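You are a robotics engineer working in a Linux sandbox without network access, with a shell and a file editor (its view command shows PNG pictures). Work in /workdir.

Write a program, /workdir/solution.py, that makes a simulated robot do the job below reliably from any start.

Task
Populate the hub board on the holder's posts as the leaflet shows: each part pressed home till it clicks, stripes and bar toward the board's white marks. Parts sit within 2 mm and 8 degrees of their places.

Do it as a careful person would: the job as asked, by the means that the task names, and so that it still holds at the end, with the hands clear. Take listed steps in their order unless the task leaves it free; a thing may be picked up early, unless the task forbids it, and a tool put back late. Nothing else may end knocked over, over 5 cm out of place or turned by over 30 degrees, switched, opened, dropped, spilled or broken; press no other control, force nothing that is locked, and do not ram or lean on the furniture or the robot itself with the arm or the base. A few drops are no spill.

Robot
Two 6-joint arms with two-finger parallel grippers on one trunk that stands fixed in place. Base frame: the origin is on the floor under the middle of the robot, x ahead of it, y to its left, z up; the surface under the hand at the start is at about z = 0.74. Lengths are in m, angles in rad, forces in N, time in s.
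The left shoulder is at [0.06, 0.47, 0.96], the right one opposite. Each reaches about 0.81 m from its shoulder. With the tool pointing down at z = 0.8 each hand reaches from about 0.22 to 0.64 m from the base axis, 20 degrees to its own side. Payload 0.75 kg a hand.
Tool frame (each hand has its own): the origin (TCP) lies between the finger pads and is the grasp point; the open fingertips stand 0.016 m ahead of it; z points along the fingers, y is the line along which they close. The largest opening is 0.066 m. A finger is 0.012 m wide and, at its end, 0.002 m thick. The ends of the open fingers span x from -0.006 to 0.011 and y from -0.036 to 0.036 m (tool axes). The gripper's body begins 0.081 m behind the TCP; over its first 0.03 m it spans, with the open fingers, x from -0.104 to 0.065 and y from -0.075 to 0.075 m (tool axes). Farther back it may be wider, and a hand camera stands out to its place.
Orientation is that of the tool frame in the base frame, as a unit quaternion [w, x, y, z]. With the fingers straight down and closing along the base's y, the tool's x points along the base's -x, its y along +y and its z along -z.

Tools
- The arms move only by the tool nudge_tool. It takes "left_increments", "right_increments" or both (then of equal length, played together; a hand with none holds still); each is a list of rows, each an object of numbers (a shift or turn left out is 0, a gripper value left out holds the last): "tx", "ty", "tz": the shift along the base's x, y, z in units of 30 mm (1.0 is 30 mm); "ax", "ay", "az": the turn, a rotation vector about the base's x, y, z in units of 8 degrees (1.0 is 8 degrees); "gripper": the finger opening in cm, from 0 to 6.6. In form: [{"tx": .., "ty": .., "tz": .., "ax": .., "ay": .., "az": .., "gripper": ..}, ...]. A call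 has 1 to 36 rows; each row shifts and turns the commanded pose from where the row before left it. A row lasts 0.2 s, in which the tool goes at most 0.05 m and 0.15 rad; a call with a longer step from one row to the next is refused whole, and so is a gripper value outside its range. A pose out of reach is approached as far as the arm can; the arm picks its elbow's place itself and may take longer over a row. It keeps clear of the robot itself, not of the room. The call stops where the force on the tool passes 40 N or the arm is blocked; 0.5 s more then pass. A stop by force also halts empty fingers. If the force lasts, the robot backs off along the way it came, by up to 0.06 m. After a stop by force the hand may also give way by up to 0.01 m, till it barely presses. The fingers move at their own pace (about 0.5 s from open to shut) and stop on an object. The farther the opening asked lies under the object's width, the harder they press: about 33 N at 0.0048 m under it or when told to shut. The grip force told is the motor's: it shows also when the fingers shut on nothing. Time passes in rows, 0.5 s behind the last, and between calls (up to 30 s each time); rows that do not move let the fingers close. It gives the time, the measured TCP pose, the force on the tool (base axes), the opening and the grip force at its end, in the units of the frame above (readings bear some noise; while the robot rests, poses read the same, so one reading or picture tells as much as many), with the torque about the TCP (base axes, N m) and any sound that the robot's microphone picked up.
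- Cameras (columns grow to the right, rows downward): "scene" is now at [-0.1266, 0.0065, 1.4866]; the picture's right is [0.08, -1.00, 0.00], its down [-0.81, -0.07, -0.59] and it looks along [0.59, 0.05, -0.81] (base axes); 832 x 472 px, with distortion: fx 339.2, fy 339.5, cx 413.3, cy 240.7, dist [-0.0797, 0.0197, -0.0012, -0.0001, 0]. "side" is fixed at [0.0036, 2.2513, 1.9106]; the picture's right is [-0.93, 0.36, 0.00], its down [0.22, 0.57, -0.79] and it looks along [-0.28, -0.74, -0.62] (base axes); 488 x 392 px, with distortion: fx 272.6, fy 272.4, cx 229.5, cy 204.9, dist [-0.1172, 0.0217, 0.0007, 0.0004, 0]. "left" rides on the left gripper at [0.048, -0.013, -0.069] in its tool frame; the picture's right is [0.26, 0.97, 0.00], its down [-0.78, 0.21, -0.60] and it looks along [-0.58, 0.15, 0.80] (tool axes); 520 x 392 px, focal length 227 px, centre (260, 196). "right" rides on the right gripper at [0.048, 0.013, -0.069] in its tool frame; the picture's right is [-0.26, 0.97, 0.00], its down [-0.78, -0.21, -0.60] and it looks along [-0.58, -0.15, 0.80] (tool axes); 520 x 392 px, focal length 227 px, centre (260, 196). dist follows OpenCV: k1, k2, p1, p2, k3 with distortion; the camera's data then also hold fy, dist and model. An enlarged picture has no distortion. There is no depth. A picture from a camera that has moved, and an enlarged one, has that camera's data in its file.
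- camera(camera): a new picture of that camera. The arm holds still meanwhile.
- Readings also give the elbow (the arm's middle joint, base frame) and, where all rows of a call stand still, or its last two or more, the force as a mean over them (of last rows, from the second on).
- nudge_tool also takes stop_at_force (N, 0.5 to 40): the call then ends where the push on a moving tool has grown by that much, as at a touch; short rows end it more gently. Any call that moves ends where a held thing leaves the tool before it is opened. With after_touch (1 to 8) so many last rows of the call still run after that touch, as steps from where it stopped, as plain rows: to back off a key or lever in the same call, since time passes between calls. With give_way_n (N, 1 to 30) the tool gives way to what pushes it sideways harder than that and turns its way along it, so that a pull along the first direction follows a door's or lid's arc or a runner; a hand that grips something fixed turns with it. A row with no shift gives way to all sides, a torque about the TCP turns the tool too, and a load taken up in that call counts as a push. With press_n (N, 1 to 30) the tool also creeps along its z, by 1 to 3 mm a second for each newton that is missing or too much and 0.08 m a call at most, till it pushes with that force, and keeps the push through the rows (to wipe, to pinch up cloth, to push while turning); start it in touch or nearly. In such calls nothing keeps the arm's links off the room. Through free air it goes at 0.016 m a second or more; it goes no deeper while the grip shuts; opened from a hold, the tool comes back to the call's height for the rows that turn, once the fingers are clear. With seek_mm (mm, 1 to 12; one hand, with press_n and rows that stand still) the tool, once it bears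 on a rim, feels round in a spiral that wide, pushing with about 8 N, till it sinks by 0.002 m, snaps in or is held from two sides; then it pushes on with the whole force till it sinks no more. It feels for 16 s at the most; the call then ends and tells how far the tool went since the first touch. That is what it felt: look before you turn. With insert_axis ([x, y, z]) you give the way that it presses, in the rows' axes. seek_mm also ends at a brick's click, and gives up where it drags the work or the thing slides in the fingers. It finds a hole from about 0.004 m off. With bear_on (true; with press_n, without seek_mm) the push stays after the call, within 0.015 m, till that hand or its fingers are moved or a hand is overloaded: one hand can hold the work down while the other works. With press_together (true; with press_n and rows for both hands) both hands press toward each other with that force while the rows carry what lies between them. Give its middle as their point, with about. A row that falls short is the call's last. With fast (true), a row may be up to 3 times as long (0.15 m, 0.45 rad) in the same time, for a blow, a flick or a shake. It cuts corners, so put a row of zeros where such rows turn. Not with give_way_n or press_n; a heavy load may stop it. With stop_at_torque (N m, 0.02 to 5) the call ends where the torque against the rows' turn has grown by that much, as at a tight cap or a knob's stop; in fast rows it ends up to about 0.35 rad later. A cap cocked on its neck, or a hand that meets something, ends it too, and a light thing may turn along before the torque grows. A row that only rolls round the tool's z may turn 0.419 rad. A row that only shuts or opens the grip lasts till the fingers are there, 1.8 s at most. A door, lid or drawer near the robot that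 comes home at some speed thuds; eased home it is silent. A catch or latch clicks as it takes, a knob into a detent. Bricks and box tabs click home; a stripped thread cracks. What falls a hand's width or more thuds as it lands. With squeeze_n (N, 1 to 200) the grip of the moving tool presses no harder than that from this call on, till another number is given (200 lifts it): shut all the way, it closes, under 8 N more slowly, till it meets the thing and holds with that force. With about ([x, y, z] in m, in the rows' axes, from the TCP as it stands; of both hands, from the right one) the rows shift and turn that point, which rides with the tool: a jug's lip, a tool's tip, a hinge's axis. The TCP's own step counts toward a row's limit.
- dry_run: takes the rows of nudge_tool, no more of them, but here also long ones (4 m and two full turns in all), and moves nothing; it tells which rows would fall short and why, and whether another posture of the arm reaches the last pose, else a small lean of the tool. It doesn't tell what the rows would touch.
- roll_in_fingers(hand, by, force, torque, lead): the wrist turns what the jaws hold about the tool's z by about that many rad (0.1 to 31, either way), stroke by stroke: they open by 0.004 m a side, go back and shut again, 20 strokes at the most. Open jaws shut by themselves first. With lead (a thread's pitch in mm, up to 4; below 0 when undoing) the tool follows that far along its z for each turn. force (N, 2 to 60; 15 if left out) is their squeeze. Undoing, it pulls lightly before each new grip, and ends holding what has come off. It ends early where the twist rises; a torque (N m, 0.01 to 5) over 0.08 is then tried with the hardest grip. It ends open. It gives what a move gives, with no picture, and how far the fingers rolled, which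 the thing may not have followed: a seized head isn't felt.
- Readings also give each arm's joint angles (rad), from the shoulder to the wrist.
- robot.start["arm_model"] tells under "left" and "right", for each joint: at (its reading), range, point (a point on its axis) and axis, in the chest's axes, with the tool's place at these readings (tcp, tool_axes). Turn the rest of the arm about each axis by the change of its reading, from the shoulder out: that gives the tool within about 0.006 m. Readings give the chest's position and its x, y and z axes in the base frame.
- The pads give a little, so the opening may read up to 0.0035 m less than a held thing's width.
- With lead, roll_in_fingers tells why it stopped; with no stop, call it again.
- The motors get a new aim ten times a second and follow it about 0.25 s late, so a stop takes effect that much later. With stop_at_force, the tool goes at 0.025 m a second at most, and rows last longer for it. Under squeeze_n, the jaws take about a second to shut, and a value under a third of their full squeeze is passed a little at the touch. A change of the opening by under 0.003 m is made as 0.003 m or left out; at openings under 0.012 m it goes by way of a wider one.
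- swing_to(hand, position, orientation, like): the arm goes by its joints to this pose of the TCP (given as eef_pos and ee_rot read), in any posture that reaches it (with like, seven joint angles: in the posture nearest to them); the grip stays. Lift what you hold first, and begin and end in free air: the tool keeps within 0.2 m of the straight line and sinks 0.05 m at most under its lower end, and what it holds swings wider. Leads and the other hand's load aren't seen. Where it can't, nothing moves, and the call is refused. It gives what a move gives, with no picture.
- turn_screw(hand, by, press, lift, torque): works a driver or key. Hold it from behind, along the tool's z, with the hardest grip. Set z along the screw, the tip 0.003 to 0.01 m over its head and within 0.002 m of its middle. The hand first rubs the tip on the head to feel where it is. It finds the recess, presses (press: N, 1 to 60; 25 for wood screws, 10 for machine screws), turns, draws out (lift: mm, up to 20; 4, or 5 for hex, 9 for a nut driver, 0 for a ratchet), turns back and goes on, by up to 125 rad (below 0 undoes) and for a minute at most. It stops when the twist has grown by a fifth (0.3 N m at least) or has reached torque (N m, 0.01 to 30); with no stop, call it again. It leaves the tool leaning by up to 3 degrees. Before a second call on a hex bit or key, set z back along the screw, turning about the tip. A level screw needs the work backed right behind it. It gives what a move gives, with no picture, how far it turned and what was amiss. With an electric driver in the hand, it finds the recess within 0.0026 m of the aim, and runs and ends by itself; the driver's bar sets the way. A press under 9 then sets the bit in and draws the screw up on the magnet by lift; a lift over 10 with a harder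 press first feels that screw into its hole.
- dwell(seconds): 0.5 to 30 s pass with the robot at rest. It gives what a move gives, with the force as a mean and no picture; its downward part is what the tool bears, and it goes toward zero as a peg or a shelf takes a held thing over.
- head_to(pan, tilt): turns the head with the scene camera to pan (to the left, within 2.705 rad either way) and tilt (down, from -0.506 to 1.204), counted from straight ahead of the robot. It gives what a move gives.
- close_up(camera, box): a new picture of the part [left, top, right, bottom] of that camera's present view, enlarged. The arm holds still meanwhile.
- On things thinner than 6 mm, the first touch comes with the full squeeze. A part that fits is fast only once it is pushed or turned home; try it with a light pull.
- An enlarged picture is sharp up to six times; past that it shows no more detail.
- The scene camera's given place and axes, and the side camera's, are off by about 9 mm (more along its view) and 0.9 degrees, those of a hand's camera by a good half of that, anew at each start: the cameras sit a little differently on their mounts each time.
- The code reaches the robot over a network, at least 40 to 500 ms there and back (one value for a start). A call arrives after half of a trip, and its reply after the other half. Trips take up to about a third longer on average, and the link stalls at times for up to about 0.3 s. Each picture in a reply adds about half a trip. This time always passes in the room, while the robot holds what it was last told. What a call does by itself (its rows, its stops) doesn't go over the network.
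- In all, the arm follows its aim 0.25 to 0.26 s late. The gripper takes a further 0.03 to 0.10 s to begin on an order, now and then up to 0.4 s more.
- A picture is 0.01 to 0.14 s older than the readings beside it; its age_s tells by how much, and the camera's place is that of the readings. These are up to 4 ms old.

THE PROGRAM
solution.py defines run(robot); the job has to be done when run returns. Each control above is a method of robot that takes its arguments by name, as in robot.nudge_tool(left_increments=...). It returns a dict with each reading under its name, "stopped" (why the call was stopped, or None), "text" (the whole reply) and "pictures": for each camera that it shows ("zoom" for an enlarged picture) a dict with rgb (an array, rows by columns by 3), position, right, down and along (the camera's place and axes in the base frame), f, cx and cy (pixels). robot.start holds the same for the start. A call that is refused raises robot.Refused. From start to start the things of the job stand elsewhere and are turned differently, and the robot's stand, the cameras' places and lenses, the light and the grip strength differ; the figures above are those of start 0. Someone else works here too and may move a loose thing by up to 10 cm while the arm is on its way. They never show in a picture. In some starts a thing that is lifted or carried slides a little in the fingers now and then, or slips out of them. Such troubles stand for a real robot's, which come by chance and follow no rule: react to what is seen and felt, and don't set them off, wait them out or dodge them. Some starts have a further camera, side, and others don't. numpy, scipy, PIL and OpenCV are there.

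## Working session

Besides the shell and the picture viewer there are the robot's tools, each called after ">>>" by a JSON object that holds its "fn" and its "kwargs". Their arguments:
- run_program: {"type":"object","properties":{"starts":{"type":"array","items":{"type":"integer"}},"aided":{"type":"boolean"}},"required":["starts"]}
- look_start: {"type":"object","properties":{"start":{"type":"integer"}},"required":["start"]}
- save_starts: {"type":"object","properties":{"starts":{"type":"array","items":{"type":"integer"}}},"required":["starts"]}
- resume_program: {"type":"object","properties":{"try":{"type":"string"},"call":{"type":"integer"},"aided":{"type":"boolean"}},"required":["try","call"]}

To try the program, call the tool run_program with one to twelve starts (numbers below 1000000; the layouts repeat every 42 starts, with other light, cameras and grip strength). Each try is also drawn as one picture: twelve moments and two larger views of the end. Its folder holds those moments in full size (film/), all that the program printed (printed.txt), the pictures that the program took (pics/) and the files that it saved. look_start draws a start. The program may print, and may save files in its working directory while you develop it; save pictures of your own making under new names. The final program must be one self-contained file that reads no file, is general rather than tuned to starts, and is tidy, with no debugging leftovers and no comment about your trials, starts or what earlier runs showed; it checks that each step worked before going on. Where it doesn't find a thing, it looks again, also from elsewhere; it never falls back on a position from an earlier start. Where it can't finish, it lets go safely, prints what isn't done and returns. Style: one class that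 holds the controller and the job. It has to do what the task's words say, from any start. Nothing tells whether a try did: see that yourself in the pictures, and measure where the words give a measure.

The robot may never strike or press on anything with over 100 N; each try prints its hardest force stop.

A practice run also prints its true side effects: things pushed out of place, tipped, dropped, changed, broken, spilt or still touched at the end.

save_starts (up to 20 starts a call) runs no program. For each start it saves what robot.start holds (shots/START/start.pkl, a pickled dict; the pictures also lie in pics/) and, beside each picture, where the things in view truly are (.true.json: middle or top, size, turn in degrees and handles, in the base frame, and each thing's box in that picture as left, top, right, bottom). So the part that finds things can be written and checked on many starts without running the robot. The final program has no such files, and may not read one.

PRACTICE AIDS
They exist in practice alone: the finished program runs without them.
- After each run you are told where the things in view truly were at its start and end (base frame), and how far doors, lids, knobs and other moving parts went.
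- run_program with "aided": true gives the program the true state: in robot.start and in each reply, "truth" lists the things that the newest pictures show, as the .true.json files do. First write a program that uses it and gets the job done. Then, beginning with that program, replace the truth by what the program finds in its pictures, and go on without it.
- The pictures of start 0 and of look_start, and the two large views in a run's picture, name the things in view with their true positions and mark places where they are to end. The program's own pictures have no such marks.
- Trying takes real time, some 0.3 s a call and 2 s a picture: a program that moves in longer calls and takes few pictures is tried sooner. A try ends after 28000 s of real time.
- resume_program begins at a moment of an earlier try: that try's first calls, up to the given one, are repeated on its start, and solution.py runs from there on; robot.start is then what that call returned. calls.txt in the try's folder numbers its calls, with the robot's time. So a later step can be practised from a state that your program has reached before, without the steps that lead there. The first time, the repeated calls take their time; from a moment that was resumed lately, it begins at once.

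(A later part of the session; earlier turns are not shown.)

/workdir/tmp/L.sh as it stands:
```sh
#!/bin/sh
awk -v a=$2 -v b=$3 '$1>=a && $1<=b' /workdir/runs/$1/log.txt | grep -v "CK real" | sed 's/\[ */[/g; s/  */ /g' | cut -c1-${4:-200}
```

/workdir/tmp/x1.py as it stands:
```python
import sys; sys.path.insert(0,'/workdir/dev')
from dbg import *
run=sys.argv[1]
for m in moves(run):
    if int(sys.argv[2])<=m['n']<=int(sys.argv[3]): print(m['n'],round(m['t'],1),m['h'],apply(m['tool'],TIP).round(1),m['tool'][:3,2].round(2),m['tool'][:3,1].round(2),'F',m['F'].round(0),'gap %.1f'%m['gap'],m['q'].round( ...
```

>>> {"fn": "run_program", "kwargs": {"starts": [170,174,180,182,183,187,190,191,194,197,198,203], "aided": true}}

```text
start 170: the program ran to its end; ended at 4508 s after 1726 calls; force stops 0; side effects: none; picture: runs/047_start170/film.png
truly, at the start (base frame, m): large hub board middle [0.516, 0.245, 0.769], turned -90.0 degrees; upright usb socket middle [0.602, 0.165, 0.743], turned -169.0 degrees; small capacitor middle [0.269, 0.226, 0.744], turned -47.0 degrees; box fuse middle [0.278, 0.233, 0.742], turned 120.0 degrees; square usb socket middle [0.311, 0.313, 0.755], turned 44.0 degrees; box fuse middle [0.626, 0.1, 0.742], turned -63.0 degrees; small capacitor middle [0.348, 0.119, 0.754], turned -154.0 degrees; large capacitor middle [0.369, 0.049, 0.756], turned -17.0 degrees; upright usb socket middle [0.301, 0.031, 0.753], turned 170.0 degrees; tall crystal middle [0.562, 0.0, 0.752], turned -71.0 degrees; small capacitor middle [0.322, 0.184, 0.754], turned 164.0 degrees; upright usb socket middle [0.304, -0.057, 0.753], turned -112.0 degrees; box fuse middle [0.322, -0.148, 0.742], turned -69.0 degrees; power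 jack middle [0.33, 0.016, 0.755], turned -23.0 degrees; chip module middle [0.484, -0.088, 0.756], turned 95.0 degrees; small capacitor middle [0.398, -0.142, 0.744], turned -172.0 degrees
truly, at the end (base frame, m): large hub board middle [0.47, 0.097, 0.772], turned -90.0 degrees; upright usb socket middle [0.428, 0.139, 0.774], turned -90.0 degrees; small capacitor middle [0.466, 0.083, 0.773], turned -91.0 degrees; box fuse middle [0.447, 0.111, 0.772], turned 89.0 degrees; square usb socket middle [0.511, 0.133, 0.775], turned -91.0 degrees; box fuse middle [0.447, 0.139, 0.772], turned 90.0 degrees; small capacitor middle [0.466, 0.111, 0.773], turned -91.0 degrees; large capacitor middle [0.487, 0.127, 0.777], turned -91.0 degrees; upright usb socket middle [0.428, 0.083, 0.774], turned -91.0 degrees; tall crystal middle [0.486, 0.097, 0.774], turned -90.0 degrees; small capacitor middle [0.466, 0.139, 0.773], turned -91.0 degrees; upright usb socket middle [0.427, 0.055, 0.774], turned -90.0 degrees; box fuse middle [0.446, 0.055, 0.772], turned -90.0 degrees; power jack middle [0.51, 0.059, 0.774], turned -90.0 degrees; chip module middle [0.51, 0.096, 0.778], turned -90.0 degrees; small capacitor middle [0.465, 0.055, 0.773], turned -90.0 degrees
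filled 18

start 174: the program ran to its end; ended at 3886 s after 1726 calls; force stops 0; side effects: none; picture: runs/047_start174/film.png
truly, at the start (base frame, m): large hub board middle [0.516, 0.245, 0.769], turned -90.0 degrees; upright usb socket middle [0.294, 0.084, 0.753], turned 104.0 degrees; small capacitor middle [0.279, 0.236, 0.744], turned 67.0 degrees; box fuse middle [0.335, 0.026, 0.752], turned 12.0 degrees; square usb socket middle [0.27, 0.19, 0.746], turned -91.0 degrees; box fuse middle [0.479, -0.01, 0.752], turned 36.0 degrees; small capacitor middle [0.367, 0.095, 0.754], turned -158.0 degrees; upright usb socket middle [0.346, 0.218, 0.761], turned -113.0 degrees; tall crystal middle [0.304, 0.268, 0.752], turned 172.0 degrees; small capacitor middle [0.585, 0.081, 0.754], turned 159.0 degrees; upright usb socket middle [0.358, -0.055, 0.763], turned -90.0 degrees; box fuse middle [0.352, -0.154, 0.742], turned -166.0 degrees; power jack middle [0.329, -0.012, 0.755], turned 92.0 degrees; chip module middle [0.301, -0.059, 0.756], turned -31.0 degrees; small capacitor middle [0.496, -0.137, 0.744], turned -125.0 degrees; box fuse middle [0.349, 0.132, 0.752], turned 86.0 degrees
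truly, at the end (base frame, m): large hub board middle [0.47, 0.095, 0.772], turned -90.0 degrees; upright usb socket middle [0.428, 0.109, 0.774], turned -90.0 degrees; small capacitor middle [0.466, 0.109, 0.773], turned -90.0 degrees; box fuse middle [0.447, 0.109, 0.772], turned -91.0 degrees; square usb socket middle [0.511, 0.132, 0.775], turned -90.0 degrees; box fuse middle [0.447, 0.137, 0.772], turned -91.0 degrees; small capacitor middle [0.466, 0.053, 0.773], turned -91.0 degrees; large capacitor middle [0.487, 0.125, 0.777], turned -91.0 degrees; upright usb socket middle [0.428, 0.137, 0.774], turned -89.0 degrees; tall crystal middle [0.486, 0.095, 0.774], turned -88.0 degrees; small capacitor middle [0.466, 0.137, 0.773], turned -91.0 degrees; upright usb socket middle [0.428, 0.053, 0.774], turned -90.0 degrees; box fuse middle [0.447, 0.053, 0.772], turned 90.0 degrees; power jack middle [0.511, 0.058, 0.774], turned -90.0 degrees; chip module middle [0.51, 0.095, 0.778], turned -90.0 degrees; small capacitor middle [0.466, 0.081, 0.773], turned -91.0 degrees
filled 18

start 180: the program ran to its end; ended at 2843 s after 1220 calls; force stops 0; side effects: none; picture: runs/047_start180/film.png
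truly, at the start (base frame, m): large hub board middle [0.516, 0.145, 0.769], turned -90.0 degrees; upright usb socket middle [0.381, 0.22, 0.751], turned 164.0 degrees; small capacitor middle [0.367, -0.047, 0.754], turned 16.0 degrees; box fuse middle [0.36, 0.079, 0.752], turned -157.0 degrees; square usb socket middle [0.434, 0.233, 0.746], turned -167.0 degrees; box fuse middle [0.272, 0.138, 0.744], turned 120.0 degrees; small capacitor middle [0.316, -0.089, 0.754], turned 78.0 degrees; large capacitor middle [0.298, 0.143, 0.756], turned 90.0 degrees; upright usb socket middle [0.603, 0.144, 0.743], turned -146.0 degrees; tall crystal middle [0.337, 0.01, 0.752], turned -86.0 degrees; upright usb socket middle [0.358, -0.155, 0.763], turned -90.0 degrees; box fuse middle [0.287, -0.251, 0.742], turned -10.0 degrees; power jack middle [0.378, 0.05, 0.755], turned -78.0 degrees; chip module middle [0.317, -0.139, 0.756], turned -21.0 degrees; small capacitor middle [0.304, -0.198, 0.754], turned -22.0 degrees; choke coil middle [0.483, -0.153, 0.756], turned 60.0 degrees
truly, at the end (base frame, m): large hub board middle [0.47, -0.007, 0.772], turned -89.0 degrees; upright usb socket middle [0.427, 0.035, 0.774], turned -88.0 degrees; small capacitor middle [0.465, 0.035, 0.773], turned -89.0 degrees; box fuse middle [0.446, 0.035, 0.772], turned -90.0 degrees; square usb socket middle [0.51, 0.031, 0.775], turned -90.0 degrees; box fuse middle [0.447, 0.007, 0.772], turned 92.0 degrees; small capacitor middle [0.466, 0.007, 0.773], turned -91.0 degrees; large capacitor middle [0.486, 0.023, 0.777], turned -90.0 degrees; upright usb socket middle [0.428, -0.049, 0.774], turned -90.0 degrees; tall crystal middle [0.486, -0.007, 0.774], turned 91.0 degrees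; small capacitor middle [0.466, -0.021, 0.773], turned -90.0 degrees; upright usb socket middle [0.428, 0.007, 0.774], turned -89.0 degrees; box fuse middle [0.447, -0.021, 0.772], turned 91.0 degrees; power jack middle [0.511, -0.043, 0.774], turned -89.0 degrees; chip module middle [0.51, -0.006, 0.778], turned -88.0 degrees; small capacitor middle [0.466, -0.049, 0.773], turned -89.0 degrees
filled 18

start 182: the program ran to its end; ended at 3191 s after 1372 calls; force stops 0; side effects: none; picture: runs/047_start182/film.png
truly, at the start (base frame, m): large hub board middle [0.516, 0.195, 0.769], turned -90.0 degrees; upright usb socket middle [0.311, 0.131, 0.753], turned -105.0 degrees; small capacitor middle [0.347, 0.098, 0.754], turned -80.0 degrees; box fuse middle [0.31, -0.008, 0.752], turned 28.0 degrees; square usb socket middle [0.294, 0.198, 0.755], turned 82.0 degrees; box fuse middle [0.359, 0.134, 0.752], turned -97.0 degrees; large capacitor middle [0.566, 0.083, 0.756], turned 123.0 degrees; upright usb socket middle [0.44, 0.177, 0.753], turned 8.0 degrees; tall crystal middle [0.381, 0.094, 0.752], turned 99.0 degrees; small capacitor middle [0.372, 0.02, 0.754], turned 6.0 degrees; upright usb socket middle [0.331, -0.114, 0.753], turned -67.0 degrees; power jack middle [0.298, 0.042, 0.755], turned 163.0 degrees; chip module middle [0.299, -0.092, 0.756], turned -145.0 degrees; small capacitor middle [0.449, -0.233, 0.744], turned 65.0 degrees; box fuse middle [0.507, -0.053, 0.752], turned -175.0 degrees; choke coil middle [0.558, -0.106, 0.756], turned 46.0 degrees
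truly, at the end (base frame, m): large hub board middle [0.47, 0.046, 0.772], turned -90.0 degrees; upright usb socket middle [0.428, 0.059, 0.774], turned -90.0 degrees; small capacitor middle [0.467, 0.004, 0.773], turned -90.0 degrees; box fuse middle [0.447, 0.032, 0.772], turned 91.0 degrees; square usb socket middle [0.511, 0.083, 0.775], turned -89.0 degrees; box fuse middle [0.447, 0.088, 0.772], turned 89.0 degrees; small capacitor middle [0.466, 0.088, 0.773], turned -90.0 degrees; large capacitor middle [0.487, 0.076, 0.777], turned -90.0 degrees; upright usb socket middle [0.429, 0.003, 0.774], turned -89.0 degrees; tall crystal middle [0.486, 0.046, 0.774], turned -88.0 degrees; small capacitor middle [0.466, 0.06, 0.773], turned -90.0 degrees; upright usb socket middle [0.428, 0.031, 0.774], turned -90.0 degrees; box fuse middle [0.448, 0.004, 0.772], turned -91.0 degrees; power jack middle [0.511, 0.009, 0.774], turned -90.0 degrees; chip module middle [0.51, 0.046, 0.778], turned -90.0 degrees; small capacitor middle [0.466, 0.032, 0.773], turned -89.0 degrees
filled 18

start 183: the program ran to its end; ended at 3809 s after 1489 calls; force stops 1, the hardest at 40 N; side effects: none; picture: runs/047_start183/film.png
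truly, at the start (base frame, m): large hub board middle [0.516, 0.195, 0.769], turned -90.0 degrees; upright usb socket middle [0.436, 0.155, 0.753], turned 9.0 degrees; small capacitor middle [0.277, -0.039, 0.744], turned -17.0 degrees; box fuse middle [0.355, 0.08, 0.752], turned -155.0 degrees; square usb socket middle [0.31, 0.012, 0.755], turned -69.0 degrees; box fuse middle [0.351, 0.115, 0.752], turned -47.0 degrees; small capacitor middle [0.384, 0.028, 0.754], turned 15.0 degrees; large capacitor middle [0.325, 0.106, 0.756], turned -26.0 degrees; upright usb socket middle [0.298, 0.168, 0.753], turned -165.0 degrees; tall crystal middle [0.348, -0.043, 0.756], turned 160.0 degrees; small capacitor middle [0.414, 0.217, 0.762], turned -90.0 degrees; upright usb socket middle [0.333, -0.093, 0.753], turned 11.0 degrees; power jack middle [0.321, -0.068, 0.755], turned -9.0 degrees; chip module middle [0.52, -0.137, 0.756], turned -137.0 degrees; small capacitor middle [0.308, -0.202, 0.744], turned 70.0 degrees; box fuse middle [0.312, 0.062, 0.752], turned 101.0 degrees
truly, at the end (base frame, m): large hub board middle [0.47, 0.046, 0.772], turned -90.0 degrees; upright usb socket middle [0.428, 0.06, 0.774], turned -91.0 degrees; small capacitor middle [0.466, 0.088, 0.773], turned -91.0 degrees; box fuse middle [0.447, 0.032, 0.772], turned 90.0 degrees; square usb socket middle [0.511, 0.082, 0.775], turned -90.0 degrees; box fuse middle [0.447, 0.06, 0.772], turned 90.0 degrees; small capacitor middle [0.466, 0.06, 0.773], turned -91.0 degrees; large capacitor middle [0.487, 0.076, 0.777], turned -91.0 degrees; upright usb socket middle [0.428, 0.032, 0.774], turned -92.0 degrees; tall crystal middle [0.486, 0.046, 0.774], turned 88.0 degrees;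 small capacitor middle [0.466, 0.004, 0.773], turned -91.0 degrees; upright usb socket middle [0.428, 0.088, 0.774], turned -90.0 degrees; box fuse middle [0.447, 0.004, 0.772], turned 89.0 degrees; power jack middle [0.511, 0.008, 0.774], turned -90.0 degrees; chip module middle [0.51, 0.045, 0.778], turned -90.0 degrees; small capacitor middle [0.466, 0.032, 0.773], turned -89.0 degrees
filled 18

start 187: the program ran to its end; ended at 3390 s after 1363 calls; force stops 0; side effects: none; picture: runs/047_start187/film.png
truly, at the start (base frame, m): large hub board middle [0.516, 0.145, 0.769], turned -90.0 degrees; upright usb socket middle [0.597, 0.081, 0.749], turned 82.0 degrees; small capacitor middle [0.435, 0.204, 0.754], turned 71.0 degrees; box fuse middle [0.383, -0.088, 0.752], turned 103.0 degrees; square usb socket middle [0.34, 0.023, 0.755], turned -144.0 degrees; small capacitor middle [0.347, -0.083, 0.754], turned -8.0 degrees; large capacitor middle [0.364, 0.051, 0.756], turned 5.0 degrees; upright usb socket middle [0.278, 0.08, 0.743], turned 80.0 degrees; tall crystal middle [0.349, -0.028, 0.752], turned 135.0 degrees; small capacitor middle [0.345, 0.078, 0.754], turned 13.0 degrees; upright usb socket middle [0.403, -0.16, 0.761], turned -84.0 degrees; box fuse middle [0.473, -0.207, 0.752], turned 33.0 degrees; power jack middle [0.588, -0.013, 0.755], turned 8.0 degrees; chip module middle [0.51, -0.15, 0.756], turned -161.0 degrees; small capacitor middle [0.332, -0.199, 0.754], turned -16.0 degrees; choke coil middle [0.297, -0.129, 0.756], turned 97.0 degrees
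truly, at the end (base frame, m): large hub board middle [0.47, -0.005, 0.772], turned -90.0 degrees; upright usb socket middle [0.428, 0.037, 0.774], turned -90.0 degrees; small capacitor middle [0.466, 0.037, 0.773], turned -90.0 degrees; box fuse middle [0.447, 0.037, 0.772], turned -91.0 degrees; square usb socket middle [0.511, 0.032, 0.775], turned -90.0 degrees; box fuse middle [0.447, -0.019, 0.772], turned -90.0 degrees; small capacitor middle [0.466, 0.009, 0.773], turned -91.0 degrees; large capacitor middle [0.487, 0.025, 0.777], turned -91.0 degrees; upright usb socket middle [0.428, -0.019, 0.774], turned -90.0 degrees; tall crystal middle [0.486, -0.005, 0.774], turned -90.0 degrees; small capacitor middle [0.466, -0.019, 0.773], turned -89.0 degrees; upright usb socket middle [0.428, 0.009, 0.774], turned -90.0 degrees; box fuse middle [0.447, 0.009, 0.772], turned 91.0 degrees; power jack middle [0.511, -0.042, 0.774], turned -90.0 degrees; chip module middle [0.51, -0.005, 0.778], turned -90.0 degrees; small capacitor middle [0.466, -0.047, 0.773], turned -91.0 degrees
filled 18

start 190: the program ran to its end; ended at 4976 s after 1795 calls; force stops 0; side effects: none; picture: runs/047_start190/film.png
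truly, at the start (base frame, m): large hub board middle [0.516, 0.145, 0.769], turned -90.0 degrees; upright usb socket middle [0.37, 0.192, 0.764], turned -70.0 degrees; small capacitor middle [0.342, 0.008, 0.754], turned 95.0 degrees; square usb socket middle [0.368, -0.003, 0.755], turned 62.0 degrees; small capacitor middle [0.354, 0.06, 0.754], turned 117.0 degrees; large capacitor middle [0.6, 0.156, 0.749], turned 24.0 degrees; upright usb socket middle [0.298, 0.152, 0.753], turned 123.0 degrees; tall crystal middle [0.307, -0.011, 0.752], turned 49.0 degrees; small capacitor middle [0.285, 0.068, 0.744], turned 158.0 degrees; upright usb socket middle [0.267, -0.149, 0.743], turned 179.0 degrees; box fuse middle [0.322, -0.211, 0.752], turned -13.0 degrees; power jack middle [0.625, 0.086, 0.749], turned 15.0 degrees; chip module middle [0.327, -0.168, 0.756], turned -179.0 degrees; box fuse middle [0.344, -0.091, 0.752], turned -117.0 degrees; choke coil middle [0.525, -0.137, 0.756], turned 135.0 degrees; upright usb socket middle [0.428, -0.239, 0.743], turned 112.0 degrees
truly, at the end (base frame, m): large hub board middle [0.483, -0.211, 0.772], turned -82.0 degrees; upright usb socket middle [0.443, -0.23, 0.774], turned -83.0 degrees; small capacitor middle [0.481, -0.225, 0.773], turned -82.0 degrees; box fuse middle [0.466, -0.255, 0.772], turned -84.0 degrees; square usb socket middle [0.519, -0.168, 0.775], turned -82.0 degrees; box fuse middle [0.462, -0.227, 0.772], turned -83.0 degrees; small capacitor middle [0.474, -0.169, 0.773], turned -83.0 degrees; large capacitor middle [0.496, -0.179, 0.777], turned -81.0 degrees; upright usb socket middle [0.44, -0.202, 0.774], turned -82.0 degrees; tall crystal middle [0.499, -0.208, 0.774], turned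 98.0 degrees; small capacitor middle [0.485, -0.253, 0.773], turned -83.0 degrees; upright usb socket middle [0.436, -0.174, 0.774], turned -83.0 degrees; box fuse middle [0.459, -0.2, 0.772], turned -83.0 degrees; power jack middle [0.529, -0.242, 0.774], turned -83.0 degrees; chip module middle [0.523, -0.205, 0.778], turned -82.0 degrees; small capacitor middle [0.477, -0.197, 0.773], turned -82.0 degrees
filled 18

start 191: the program ran to its end; ended at 3399 s after 1436 calls; force stops 0; side effects: none; picture: runs/047_start191/film.png
truly, at the start (base frame, m): large hub board middle [0.516, 0.245, 0.769], turned -90.0 degrees; upright usb socket middle [0.368, 0.154, 0.753], turned 90.0 degrees; small capacitor middle [0.258, 0.235, 0.744], turned 132.0 degrees; box fuse middle [0.344, 0.141, 0.752], turned 16.0 degrees; square usb socket middle [0.441, 0.214, 0.755], turned -160.0 degrees; box fuse middle [0.337, -0.021, 0.752], turned 168.0 degrees; small capacitor middle [0.56, 0.091, 0.754], turned 106.0 degrees; large capacitor middle [0.257, 0.266, 0.746], turned -107.0 degrees; upright usb socket middle [0.352, 0.055, 0.753], turned -93.0 degrees; tall crystal middle [0.493, -0.007, 0.752], turned 165.0 degrees; small capacitor middle [0.296, -0.015, 0.754], turned 63.0 degrees; upright usb socket middle [0.358, -0.055, 0.763], turned -90.0 degrees; box fuse middle [0.353, -0.153, 0.742], turned 37.0 degrees; power jack middle [0.468, -0.002, 0.755], turned -11.0 degrees; chip module middle [0.55, -0.052, 0.756], turned -58.0 degrees; small capacitor middle [0.51, -0.11, 0.754], turned 97.0 degrees
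truly, at the end (base frame, m): large hub board middle [0.472, 0.095, 0.772], turned -90.0 degrees; upright usb socket middle [0.43, 0.136, 0.774], turned -89.0 degrees; small capacitor middle [0.468, 0.109, 0.773], turned -90.0 degrees; box fuse middle [0.449, 0.108, 0.772], turned -90.0 degrees; square usb socket middle [0.513, 0.132, 0.775], turned -90.0 degrees; box fuse middle [0.449, 0.136, 0.772], turned -90.0 degrees; small capacitor middle [0.468, 0.137, 0.773], turned -90.0 degrees; large capacitor middle [0.489, 0.125, 0.777], turned -91.0 degrees; upright usb socket middle [0.43, 0.108, 0.774], turned -90.0 degrees; tall crystal middle [0.488, 0.095, 0.774], turned -90.0 degrees; small capacitor middle [0.468, 0.053, 0.773], turned -90.0 degrees; upright usb socket middle [0.43, 0.052, 0.774], turned -90.0 degrees; box fuse middle [0.449, 0.08, 0.772], turned -89.0 degrees; power jack middle [0.513, 0.058, 0.774], turned -90.0 degrees; chip module middle [0.512, 0.095, 0.778], turned -89.0 degrees; small capacitor middle [0.468, 0.081, 0.773], turned -91.0 degrees
filled 18

start 194: the program ran to its end; ended at 3396 s after 1361 calls; force stops 1, the hardest at 40 N; side effects: none; picture: runs/047_start194/film.png
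truly, at the start (base frame, m): large hub board middle [0.516, 0.145, 0.769], turned -90.0 degrees; upright usb socket middle [0.371, 0.034, 0.753], turned 1.0 degrees; small capacitor middle [0.318, -0.116, 0.754], turned 61.0 degrees; box fuse middle [0.371, 0.103, 0.761], turned 152.0 degrees; square usb socket middle [0.297, 0.128, 0.755], turned 76.0 degrees; small capacitor middle [0.374, -0.049, 0.754], turned 58.0 degrees; large capacitor middle [0.304, 0.03, 0.756], turned 54.0 degrees; upright usb socket middle [0.61, 0.119, 0.743], turned 104.0 degrees; tall crystal middle [0.269, 0.074, 0.742], turned -174.0 degrees; small capacitor middle [0.277, -0.132, 0.744], turned -179.0 degrees; upright usb socket middle [0.48, -0.184, 0.753], turned -156.0 degrees; box fuse middle [0.524, -0.219, 0.752], turned 0.0 degrees; power jack middle [0.331, 0.021, 0.755], turned 95.0 degrees; chip module middle [0.476, -0.136, 0.756], turned 124.0 degrees; small capacitor middle [0.344, -0.241, 0.744], turned 158.0 degrees; box fuse middle [0.384, 0.064, 0.752], turned -113.0 degrees
truly, at the end (base frame, m): large hub board middle [0.464, 0.004, 0.772], turned -89.0 degrees; upright usb socket middle [0.422, -0.011, 0.774], turned -89.0 degrees; small capacitor middle [0.46, -0.01, 0.773], turned -90.0 degrees; box fuse middle [0.44, 0.018, 0.772], turned -90.0 degrees; square usb socket middle [0.504, 0.041, 0.775], turned -90.0 degrees; box fuse middle [0.441, -0.038, 0.772], turned 89.0 degrees; small capacitor middle [0.459, 0.046, 0.773], turned -90.0 degrees; large capacitor middle [0.48, 0.034, 0.777], turned -89.0 degrees; upright usb socket middle [0.422, -0.039, 0.774], turned -89.0 degrees; tall crystal middle [0.48, 0.004, 0.774], turned -89.0 degrees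; small capacitor middle [0.46, -0.038, 0.773], turned -89.0 degrees; upright usb socket middle [0.421, 0.045, 0.774], turned -89.0 degrees; box fuse middle [0.441, -0.01, 0.772], turned -91.0 degrees; power jack middle [0.505, -0.033, 0.774], turned -89.0 degrees; chip module middle [0.504, 0.004, 0.778], turned -89.0 degrees; small capacitor middle [0.459, 0.018, 0.773], turned -89.0 degrees
filled 18

start 197: the program ran to its end; ended at 4489 s after 1977 calls; force stops 0; side effects: none; picture: runs/047_start197/film.png
truly, at the start (base frame, m): large hub board middle [0.516, 0.245, 0.769], turned -90.0 degrees; upright usb socket middle [0.34, 0.009, 0.753], turned 87.0 degrees; small capacitor middle [0.442, 0.231, 0.754], turned 90.0 degrees; box fuse middle [0.355, 0.033, 0.752], turned -167.0 degrees; square usb socket middle [0.566, 0.161, 0.755], turned -68.0 degrees; box fuse middle [0.315, 0.048, 0.752], turned 152.0 degrees; large capacitor middle [0.33, 0.145, 0.756], turned -33.0 degrees; upright usb socket middle [0.282, -0.013, 0.743], turned -176.0 degrees; tall crystal middle [0.369, 0.121, 0.752], turned -160.0 degrees; small capacitor middle [0.335, 0.118, 0.754], turned -30.0 degrees; upright usb socket middle [0.493, -0.044, 0.753], turned -171.0 degrees; power jack middle [0.496, -0.019, 0.755], turned -50.0 degrees; chip module middle [0.329, -0.078, 0.756], turned 27.0 degrees; small capacitor middle [0.33, -0.119, 0.754], turned 174.0 degrees; choke coil middle [0.327, -0.044, 0.756], turned 86.0 degrees; upright usb socket middle [0.369, -0.151, 0.743], turned 19.0 degrees
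truly, at the end (base frame, m): large hub board middle [0.472, 0.095, 0.772], turned -90.0 degrees; upright usb socket middle [0.43, 0.081, 0.774], turned -90.0 degrees; small capacitor middle [0.468, 0.109, 0.773], turned -90.0 degrees; box fuse middle [0.449, 0.109, 0.772], turned -90.0 degrees; square usb socket middle [0.512, 0.132, 0.775], turned -89.0 degrees; box fuse middle [0.449, 0.081, 0.772], turned -91.0 degrees; small capacitor middle [0.467, 0.137, 0.773], turned -90.0 degrees; large capacitor middle [0.488, 0.125, 0.777], turned -90.0 degrees; upright usb socket middle [0.429, 0.137, 0.774], turned -90.0 degrees; tall crystal middle [0.488, 0.095, 0.774], turned 90.0 degrees; small capacitor middle [0.468, 0.081, 0.773], turned -89.0 degrees; upright usb socket middle [0.43, 0.109, 0.774], turned -90.0 degrees; box fuse middle [0.448, 0.137, 0.772], turned -91.0 degrees; power jack middle [0.513, 0.058, 0.774], turned -90.0 degrees; chip module middle [0.512, 0.095, 0.778], turned -90.0 degrees; small capacitor middle [0.468, 0.053, 0.773], turned -90.0 degrees
filled 18

start 198: the program ran to its end; ended at 3488 s after 1456 calls; force stops 0; side effects: none; picture: runs/047_start198/film.png
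truly, at the start (base frame, m): large hub board middle [0.516, 0.245, 0.769], turned -90.0 degrees; upright usb socket middle [0.37, 0.119, 0.753], turned -142.0 degrees; small capacitor middle [0.338, 0.064, 0.754], turned 97.0 degrees; square usb socket middle [0.294, 0.222, 0.755], turned -15.0 degrees; box fuse middle [0.578, 0.064, 0.752], turned 136.0 degrees; large capacitor middle [0.37, 0.158, 0.756], turned 114.0 degrees; upright usb socket middle [0.573, 0.085, 0.753], turned 0.0 degrees; tall crystal middle [0.344, 0.102, 0.752], turned 135.0 degrees; small capacitor middle [0.56, 0.164, 0.754], turned -56.0 degrees; upright usb socket middle [0.503, -0.073, 0.753], turned -161.0 degrees; box fuse middle [0.376, -0.149, 0.742], turned 83.0 degrees; power jack middle [0.358, 0.036, 0.755], turned 127.0 degrees; chip module middle [0.27, -0.067, 0.746], turned 66.0 degrees; small capacitor middle [0.291, -0.132, 0.744], turned -35.0 degrees; box fuse middle [0.582, 0.141, 0.752], turned -94.0 degrees; choke coil middle [0.327, -0.072, 0.756], turned 67.0 degrees
truly, at the end (base frame, m): large hub board middle [0.471, 0.094, 0.772], turned -90.0 degrees; upright usb socket middle [0.429, 0.08, 0.774], turned -90.0 degrees; small capacitor middle [0.467, 0.052, 0.773], turned -90.0 degrees; box fuse middle [0.448, 0.08, 0.772], turned -89.0 degrees; square usb socket middle [0.512, 0.131, 0.775], turned -91.0 degrees; box fuse middle [0.448, 0.136, 0.772], turned -90.0 degrees; small capacitor middle [0.467, 0.08, 0.773], turned -91.0 degrees; large capacitor middle [0.488, 0.124, 0.777], turned -89.0 degrees; upright usb socket middle [0.429, 0.136, 0.774], turned -90.0 degrees; tall crystal middle [0.487, 0.094, 0.774], turned 90.0 degrees; small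 capacitor middle [0.467, 0.108, 0.773], turned -90.0 degrees; upright usb socket middle [0.429, 0.108, 0.774], turned -89.0 degrees; box fuse middle [0.448, 0.052, 0.772], turned -90.0 degrees; power jack middle [0.512, 0.057, 0.774], turned -91.0 degrees; chip module middle [0.511, 0.094, 0.778], turned -90.0 degrees; small capacitor middle [0.467, 0.136, 0.773], turned -90.0 degrees
filled 18

start 203: the program ran to its end; ended at 2938 s after 1309 calls; force stops 0; side effects: none; picture: runs/047_start203/film.png
truly, at the start (base frame, m): large hub board middle [0.516, 0.245, 0.769], turned -90.0 degrees; upright usb socket middle [0.27, 0.15, 0.743], turned 7.0 degrees; small capacitor middle [0.328, -0.008, 0.754], turned 139.0 degrees; box fuse middle [0.473, -0.023, 0.752], turned -106.0 degrees; square usb socket middle [0.281, 0.267, 0.746], turned -70.0 degrees; box fuse middle [0.487, -0.02, 0.752], turned -83.0 degrees; small capacitor middle [0.33, 0.172, 0.754], turned 28.0 degrees; large capacitor middle [0.63, 0.245, 0.746], turned -89.0 degrees; upright usb socket middle [0.561, 0.144, 0.753], turned 82.0 degrees; tall crystal middle [0.363, 0.068, 0.752], turned -164.0 degrees; small capacitor middle [0.445, 0.227, 0.754], turned 19.0 degrees; upright usb socket middle [0.328, -0.042, 0.753], turned 20.0 degrees; box fuse middle [0.302, -0.135, 0.742], turned -107.0 degrees; power jack middle [0.296, 0.071, 0.755], turned -159.0 degrees; chip module middle [0.261, -0.054, 0.746], turned -20.0 degrees; small capacitor middle [0.424, -0.149, 0.744], turned -2.0 degrees
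truly, at the end (base frame, m): large hub board middle [0.467, 0.095, 0.772], turned -90.0 degrees; upright usb socket middle [0.425, 0.054, 0.774], turned -91.0 degrees; small capacitor middle [0.464, 0.137, 0.773], turned -91.0 degrees; box fuse middle [0.444, 0.109, 0.772], turned -90.0 degrees; square usb socket middle [0.509, 0.132, 0.775], turned -90.0 degrees; box fuse middle [0.444, 0.081, 0.772], turned -90.0 degrees; small capacitor middle [0.463, 0.109, 0.773], turned -91.0 degrees; large capacitor middle [0.485, 0.125, 0.777], turned -90.0 degrees; upright usb socket middle [0.425, 0.082, 0.774], turned -91.0 degrees; tall crystal middle [0.483, 0.095, 0.774], turned 89.0 degrees; small capacitor middle [0.463, 0.081, 0.773], turned -90.0 degrees; upright usb socket middle [0.425, 0.11, 0.774], turned -90.0 degrees; box fuse middle [0.445, 0.137, 0.772], turned 89.0 degrees; power jack middle [0.508, 0.058, 0.774], turned -90.0 degrees; chip module middle [0.507, 0.095, 0.778], turned -90.0 degrees; small capacitor middle [0.463, 0.053, 0.773], turned -91.0 degrees
filled 18
```

View /workdir/runs/047_start190/film.png

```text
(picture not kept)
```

```bash
cd /workdir; grep -E "TROUBLE|holder| board \(|board \[|board False|STAGE" runs/047_start190/log.txt | sed 's/\[ */[/g; s/  */ /g' | cut -c1-170 | head -90
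```

```text
0 t0 STAGE calibrate
168 t555 board ('[512.5 146.9 765.7] h-90', array([-0. , -0.01]))
170 t558 holder [467.6 -2.8 753. ] h-90 0.9064191574711848
188 t606 board ('[467.5 -3. 780.3] h-90', array([-0., 0.]))
195 t621 board ('[470.3 -3.5 782.8] h-90', array([0.01, 0.01]))
210 t659 board ('[466.8 -3.3 768.7] h-90', array([-0., -0.]))
211 t659 holder [466.9 -3. 753. ] h-90 0.9510233574956037
229 t739 STAGE ('chip', 0, 40) {}
276 t845 holder [467.6 -2.6 753. ] h-90 0.9176591675462733
276 t845 TROUBLE the board is not where it was
304 t905 STAGE ('crystal', 0, 16) {}
367 t1094 STAGE ('fuse', -14, -23) {}
415 t1207 STAGE ('fuse', 14, -23) {}
477 t1360 STAGE ('fuse', -42, -23) {}
576 t1652 STAGE ('fuse', 42, -23) {}
629 t1823 TROUBLE the right fingers missed
681 t1933 STAGE ('small_cap', -14, -4) {}
738 t2101 STAGE ('small_cap', 14, -4) {}
837 t2381 STAGE ('small_cap', -42, -4) {}
910 t2556 STAGE ('small_cap', 42, -4) {}
991 t2795 STAGE ('large_cap', -30, 17) {}
1091 t3042 STAGE ('coil', 30, 17) {}
1161 t3227 STAGE ('host', -37, 41) {}
1220 t3366 STAGE ('jack', 37, 41) {}
1310 t3614 STAGE ('usb', -14, -42) {}
1322 t3653 TROUBLE the left arm fell short: stopped in row 7 (left hand): the held thing left the tool; the commanded pose is now the measured one
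1341 t3706 TROUBLE the left arm fell short: stopped in row 8 (left hand): the held thing left the tool; the commanded pose is now the measured one
1364 t3771 TROUBLE the right arm fell short: stopped in row 1 (left hand): the held thing left the tool; the commanded pose is now the measured one
1510 t4294 holder [481.1 -208.1 753. ] h-82 0.856226997673489
1510 t4294 TROUBLE the board is not where it was
1578 t4408 STAGE ('usb', 14, -42) {}
1639 t4579 holder [480.9 -207.3 753. ] h-83 0.9151269051019482
1639 t4579 TROUBLE the board is not where it was
1672 t4640 STAGE ('usb', -42, -42) {}
1732 t4799 STAGE ('usb', 42, -42) {}
1789 t4959 STAGE inspect
```

```bash
cd /workdir; sh tmp/L.sh 047_start190 1310 1512 230 | grep -v "last fit" | head -120
```

```text
1310 t3614 inserted True 14
1310 t3614 STAGE ('usb', -14, -42) {}
1310 t3614 SURVEY ()
1313 t3626 surveyed 4 -> 4 {}
1313 t3626 PICK left usb [366. 194. 763.] cost 0.6 own 0.5 tilt 24 hz -0.94 w 14.25 9.0 bite [57.45 0.06]
1318 t3643 settle l 1.3 -1.1,-0.5,-0.9 0.2,-0.4,0.9
1320 t3648 settle l 0.9 -0.4,0.6,-0.6 0.5,-0.7,0.1
1321 t3650 closed gap 14.0 for 14.2 err [0.73 -0.33 0.55] [0. 0. -0.]
1322 t3653 TEXT stopped in row 7 (left hand): the held thing left the tool; the commanded pose is now the measured one
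1322 t3653 TROUBLE the left arm fell short: stopped in row 7 (left hand): the held thing left the tool; the commanded pose is now the measured one
1324 t3658 SURVEY ()
1326 t3665 COMB 1 [371. 197. 799.] {'usb'}
1331 t3676 examine [369. 192. 762.] usb [366.3 195.2 761.9] [-0. 0. 1.] beside 0.04 usb:33/0.74 usb:33/0.74 jack:20/0.34
1331 t3676 surveyed 3 -> 4 {}
1331 t3676 PICK left usb [366. 195. 762.] cost 0.6 own 0.5 tilt 20 hz -0.94 w 14.25 9.0 bite [53.6 0.08]
1338 t3698 settle l 1.3 0.8,0.7,-1.2 -0.3,1.0,1.0 0.6,-0.6,1.0 -0.2,-0.6,-0.7
1339 t3700 settle l 0.9 0.2,-0.6,-0.2
1340 t3703 closed gap 14.0 for 14.2 err [0.19 -0.25 0.28] [0.01 -0. -0. ]
1341 t3706 TEXT stopped in row 8 (left hand): the held thing left the tool; the commanded pose is now the measured one
1341 t3706 TROUBLE the left arm fell short: stopped in row 8 (left hand): the held thing left the tool; the commanded pose is now the measured one
1343 t3710 SURVEY ()
1349 t3726 examine [373. 196. 762.] usb [365.9 194.5 762.9] [0. -0. 1.] beside 0.04 usb:36/0.70 usb:36/0.70 jack:18/0.34
1349 t3726 surveyed 3 -> 4 {}
1349 t3726 PICK left usb [366. 195. 763.] cost 0.6 own 0.5 tilt 20 hz -0.94 w 14.25 9.0 bite [54.6 0.13]
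1353 t3741 settle l 1.3 0.3,0.1,-0.2
1355 t3746 settle l 0.9 0.9,1.1,1.6 0.3,0.1,-0.7
1356 t3748 closed gap 12.9 for 14.2 err [-0.33 -0.2 0.58] [0. 0. -0.01]
1358 t3750 hold l usb True views 1 share 0.84 len 63 d [0.17 0.03 0.02] rot [0.04 -0. 0.01] mid [3.35 0.11 15.25] gap 12.9 bite [58.72 0.14]
1361 t3756 hold l usb True views 2 share 0.75 len 148 d [-0.11 0.01 0.06] rot [0. -0. -0.] mid [3.25 0.12 15.3 ] gap 12.9 bite [58.18 0.14]
1364 t3771 TEXT stopped in row 1 (left hand): the held thing left the tool; the commanded pose is now the measured one
1364 t3771 TROUBLE the right arm fell short: stopped in row 1 (left hand): the held thing left the tool; the commanded pose is now the measured one
1366 t3774 SURVEY ()
1374 t3800 examine [421. -160. 758.] None large_cap:16/0.30 crystal:4/0.31 coil:3/0.23
1378 t3824 examine [476. -91. 754.] None large_cap:10/0.35 usb:10/0.39 host:5/0.30
1384 t3842 examine [469. -34. 754.] None usb:11/0.38 large_cap:9/0.37 usb:9/0.43
1388 t3863 examine [293. -71. 754.] usb [287. -73.6 753.1] [-0. 1. -0.] beside 0.01 usb:65/0.78 usb:65/0.78 host:13/0.36
1394 t3884 examine [434. -274. 758.] None large_cap:16/0.40 large_cap:15/0.30 crystal:5/0.32
1400 t3920 examine [457. -274. 758.] None fuse:15/0.44 coil:13/0.30 jack:10/0.20
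1406 t3957 examine [564. -80. 754.] None large_cap:13/0.31 usb:7/0.29 host:-2/0.23
1410 t3975 examine [557. -23. 754.] None crystal:-4/0.22 usb:-10/0.16 host:-11/0.17
1414 t3987 examine [353. 11. 744.] usb [362.8 13.5 742. ] [-0. 1. 0.] beside 0.01 usb:60/0.72 usb:59/0.71 large_cap:9/0.32
1421 t4014 examine [356. -34. 762.] None large_cap:6/0.15 large_cap:3/0.16 jack:-1/0.17
1427 t4042 examine [404. -69. 762.] None large_cap:16/0.23 large_cap:5/0.14 jack:1/0.13
1431 t4060 examine [307. -269. 744.] None crystal:-5/0.20 usb:-9/0.16 large_cap:-11/0.32
1435 t4070 examine [299. -201. 744.] None crystal:1/0.26 large_cap:1/0.32 usb:-1/0.22
1439 t4081 examine [427. -332. 762.] None large_cap:-7/0.19 crystal:-8/0.08 jack:-12/0.05
1443 t4091 examine [466. -306. 762.] None large_cap:25/0.32 host:-1/0.22 usb:-3/0.22
1447 t4103 examine [389. -372. 762.] None large_cap:7/0.19 jack:3/0.10 usb:-9/0.13
1453 t4119 examine [438. -368. 762.] None crystal:-9/0.14 jack:-9/0.12 crystal:-11/0.12
1458 t4143 examine [454. -451. 744.] usb [447.6 -444.3 741.1] [-0. 1. 0.] beside 0.08 usb:58/0.66 usb:58/0.66 usb:47/0.60
1458 t4143 surveyed 3 -> 4 {}
1458 t4143 PICK left usb [287. -74. 753.] cost 7.0 own 2.3 tilt 20 hz -0.34 w 14.25 6.0 bite [15.22 1.9 ]
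1465 t4178 settle l 1.3 -0.6,-0.7,1.3 0.8,1.8,-0.1 1.6,-0.3,0.4 0.8,-0.9,-0.3
1470 t4191 settle l 0.9 1.6,0.3,-1.0 -1.0,1.6,-2.0 -0.7,0.0,0.6 0.7,-2.6,3.2 1.0,-0.7,0.1
1471 t4193 closed gap 12.9 for 14.2 err [1.1 -0.81 -0.19] [0.01 0. 0. ]
1473 t4196 hold l usb True views 1 share 0.69 len 94 d [0.28 0.22 0.45] rot [-0.01 -0. 0.01] mid [6.81 0.23 16.07] gap 12.9 bite [12.49 2.11]
1476 t4202 hold l usb True views 2 share 0.65 len 196 d [0.28 0.02 -0.3 ] rot [-0.01 0.01 -0.01] mid [7.08 0.25 15.76] gap 12.9 bite [13.53 2.08]
1476 t4202 HANDOVER from left cost 2.3 offer 1.9 at [378. 16. 802.] w 14.25
1484 t4224 hold l usb True views 2 share 0.77 len 191 d [0.18 -0.04 -0.33] rot [-0. -0. -0.] mid [7.27 0.2 15.43] gap 12.9 bite [15.31 1.96]
1486 t4229 settle r 1.3 1.1,-0.0,0.1
1487 t4231 settle r 0.9 -0.8,0.3,-0.0
1488 t4233 closed gap 12.9 for 14.2 err [-0.49 0.68 0.4 ] [-0. 0. 0.]
1491 t4238 hold r usb True views 1 share 0.75 len 82 d [-0.92 -0.18 0.65] rot [-0.02 0.06 0. ] mid [5.74 -0.17 20.59] gap 12.9 bite [18.13 0.83]
1494 t4242 hold r usb True views 2 share 0.67 len 195 d [-0.01 -0.05 0.28] rot [0.01 -0.03 0.01] mid [5.73 -0.22 20.87] gap 12.9 bite [16.89 0.79]
1499 t4262 holdB r usb True views 2 share 0.75 len 191 d [0. 0.07 -0.12] rot [0. 0.01 -0.01] mid [5.73 -0.15 20.75] gap 12.9 bite [17.37 0.79]
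1499 t4262 INSERT right ('usb', -14, -42) cost 1.6 tilt 32 q3 2.01 travel 9.0
1510 t4294 holder [481.1 -208.1 753. ] h-82 0.856226997673489
1510 t4294 board d [10.01 -0.03 -0.59] [-0.72 -0.3 7.05] share 0.29 | tips [91.32 -65.31 57.24] rot [-0.61 0.1 -0.16]
1510 t4294 TROUBLE the board is not where it was
1512 t4296 hold r usb True views 1 share 0.72 len 84 d [0.23 0.09 -0.72] rot [0. -0.03 0.01] mid [5.96 -0.06 20.03] gap 12.9 bite [24.4 0.48]
```

```bash
cd /workdir; cat tmp/w1.py; python3 tmp/x1.py 047_start190 1319 1323; python3 tmp/x1.py 047_start190 1354 1366;  python3 tmp/w1.py 047_start190 1300 1370 "upright usb" "large hub"; cat tmp/a2.py
```

```text
import sys; sys.path.insert(0,'/workdir/dev')
from dbg import *
run,a,b=sys.argv[1],int(sys.argv[2]),int(sys.argv[3]); last={}; out=[]
for p in pics(run,a,b):
    for t in (p.truth['things'] if isinstance(p.truth,dict) else p.truth or []):
        if any(k in t['name'] for k in sys.argv[4:]):
            k=(tuple(int(round(1e3*x)) for x in t['centre']),t.get('yaw'),t.get('tilt')); O=last.setdefault(t['name'],[])
            if not any(norm(np.subtract(k[0],o[0]))<2.5 and abs(k[1]-o[1])<1.5 and k[2]==o[2] for o in O[-8:]): out.append('%d %s %s %s %s'%(p.n,t['name'][:5],*k)); O.append(k)
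print(' | '.join(out)[:3000])
1319 3645.1 left [369.1 196.6 762.9] [ 0.37  0.14 -0.92] [ 0.33 -0.94 -0.02] F [ 0. -1.  4.] gap 22.6 [ 0.92  0.5   1.97 -0.62  0.66 -1.34]
1320 3648.1 left [370.  195.3 763.5] [ 0.37  0.14 -0.92] [ 0.33 -0.95 -0.02] F [ 1. -2.  4.] gap 22.6 [ 0.92  0.5   1.96 -0.62  0.66 -1.34]
1321 3650.4 left [370.2 196.6 763.3] [ 0.37  0.15 -0.92] [ 0.33 -0.94 -0.02] F [ 1. -1. -1.] gap 14.0 [ 0.92  0.5   1.97 -0.63  0.66 -1.34]
1322 3653.2 left [370.6 196.9 799.2] [ 0.37  0.14 -0.92] [ 0.33 -0.94 -0.01] F [-3.  4.  0.] gap 0.0 [ 0.92  0.41  1.96 -0.56  0.74 -1.42]
1323 3655.6 left [370.9 196.7 799.3] [ 0.37  0.14 -0.92] [ 0.33 -0.94 -0.01] F [-2.  2.  0.] gap 0.0 [ 0.92  0.41  1.96 -0.56  0.74 -1.42]
1354 3743.4 left [365.7 195.4 764.4] [-0.32 -0.11 -0.94] [-0.33  0.94  0.  ] F [ 1. -1.  3.] gap 23.0 [0.57 0.65 1.64 0.35 1.09 0.76]
1355 3746.1 left [365.2 194.5 762.2] [-0.32 -0.12 -0.94] [-0.35  0.94 -0.  ] F [ 1. -1.  4.] gap 23.0 [0.57 0.65 1.64 0.36 1.08 0.76]
1356 3747.8 left [365.  194.2 762.2] [-0.32 -0.12 -0.94] [-0.35  0.94  0.  ] F [-2.  1. -0.] gap 12.9 [0.57 0.65 1.64 0.36 1.08 0.76]
1357 3750.3 left [362.  192.7 790.7] [-0.33 -0.11 -0.94] [-0.35  0.94  0.01] F [  4.  -6. -19.] gap 12.9 [0.58 0.59 1.63 0.34 1.15 0.8 ]
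1359 3756.2 right [322.3 152.7 845.7] [ 0.51  0.52 -0.69] [-0.81  0.55 -0.18] F [ -4. -13.   3.] gap 65.9 [ 1.31  0.83  1.16 -0.83  0.49  0.81]
1362 3763.7 right [ 271.4 -366.6  942.8] [-0.05  0.05 -1.  ] [0.03 1.   0.05] F [ 7.  3. -1.] gap 65.9 [ 0.43 -0.33  2.26  0.    1.2   0.42]
1363 3769.5 left [357.4 -37.9 791.4] [ 0.79 -0.34 -0.51] [0.55 0.76 0.35] F [-2.  4.  0.] gap 0.0 [ 1.27  0.79  1.62 -1.65  0.72  1.88]
1364 3770.7 right [ 270.3 -367.4  942.3] [-0.06  0.05 -1.  ] [0.03 1.   0.05] F [1. 0. 0.] gap 65.9 [ 0.42 -0.33  2.26  0.    1.2   0.42]
1365 3772.5 left [361.1 -36.9 792.9] [ 0.8  -0.34 -0.5 ] [0.55 0.76 0.35] F [  3. -10.  -6.] gap 0.0 [ 1.27  0.79  1.62 -1.66  0.73  1.88]
1366 3774.2 left [361.5 -35.3 791.9] [ 0.8  -0.34 -0.5 ] [0.55 0.76 0.36] F [ 3. -9. -6.] gap 5.9 [ 1.26  0.79  1.63 -1.67  0.73  1.88]
1304 large (469, -3, 772) -90.0 0 | 1304 uprig (370, 193, 764) -70.0 1 | 1304 uprig (298, 152, 753) 123.0 90 | 1304 uprig (267, -149, 743) 179.0 90 | 1304 uprig (428, -239, 743) 112.0 90 | 1326 uprig (370, 193, 764) -70.0 2 | 1358 large (467, -4, 787) -90.0 4 | 1358 uprig (366, 191, 792) -70.0 1 | 1358 uprig (295, 150, 779) 124.0 88 | 1361 uprig (367, 192, 795) -70.0 1 | 1368 large (484, -210, 772) -82.0 0 | 1368 uprig (366, 12, 743) 113.0 90 | 1368 uprig (292, -76, 753) 150.0 90 | 1370 uprig (451, -445, 743) 98.0 90
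import sys; sys.path.insert(0,'/workdir/dev')
from dbg import *
run=sys.argv[1]; ims=[];labs=[]
for n in map(int,sys.argv[2:]):
    p=pic(run,n); ims.append(p.rgb[...,::-1]); labs.append('%d %s'%(n,p.hand))
show(ims,3,500,labs)
```

```bash
cd /workdir; ls runs/047_start190/p13[0-6]*.pkl | tr '\n' ' ' | sed 's/runs.047_start190.//g'; python3 tmp/a2.py 047_start190 1315 1329 1331 1347 1358 1361
```

```text
p1304.pkl p1305.pkl p1313.pkl p1315.pkl p1326.pkl p1328.pkl p1329.pkl p1331.pkl p1333.pkl p1345.pkl p1347.pkl p1349.pkl p1351.pkl p1358.pkl p1360.pkl p1361.pkl p1368.pkl 
```

```bash
cd /workdir; python3 tmp/a2.py 047_start190 1315 1329 1331 1347 1358 1361
```

```text
(no output)
```

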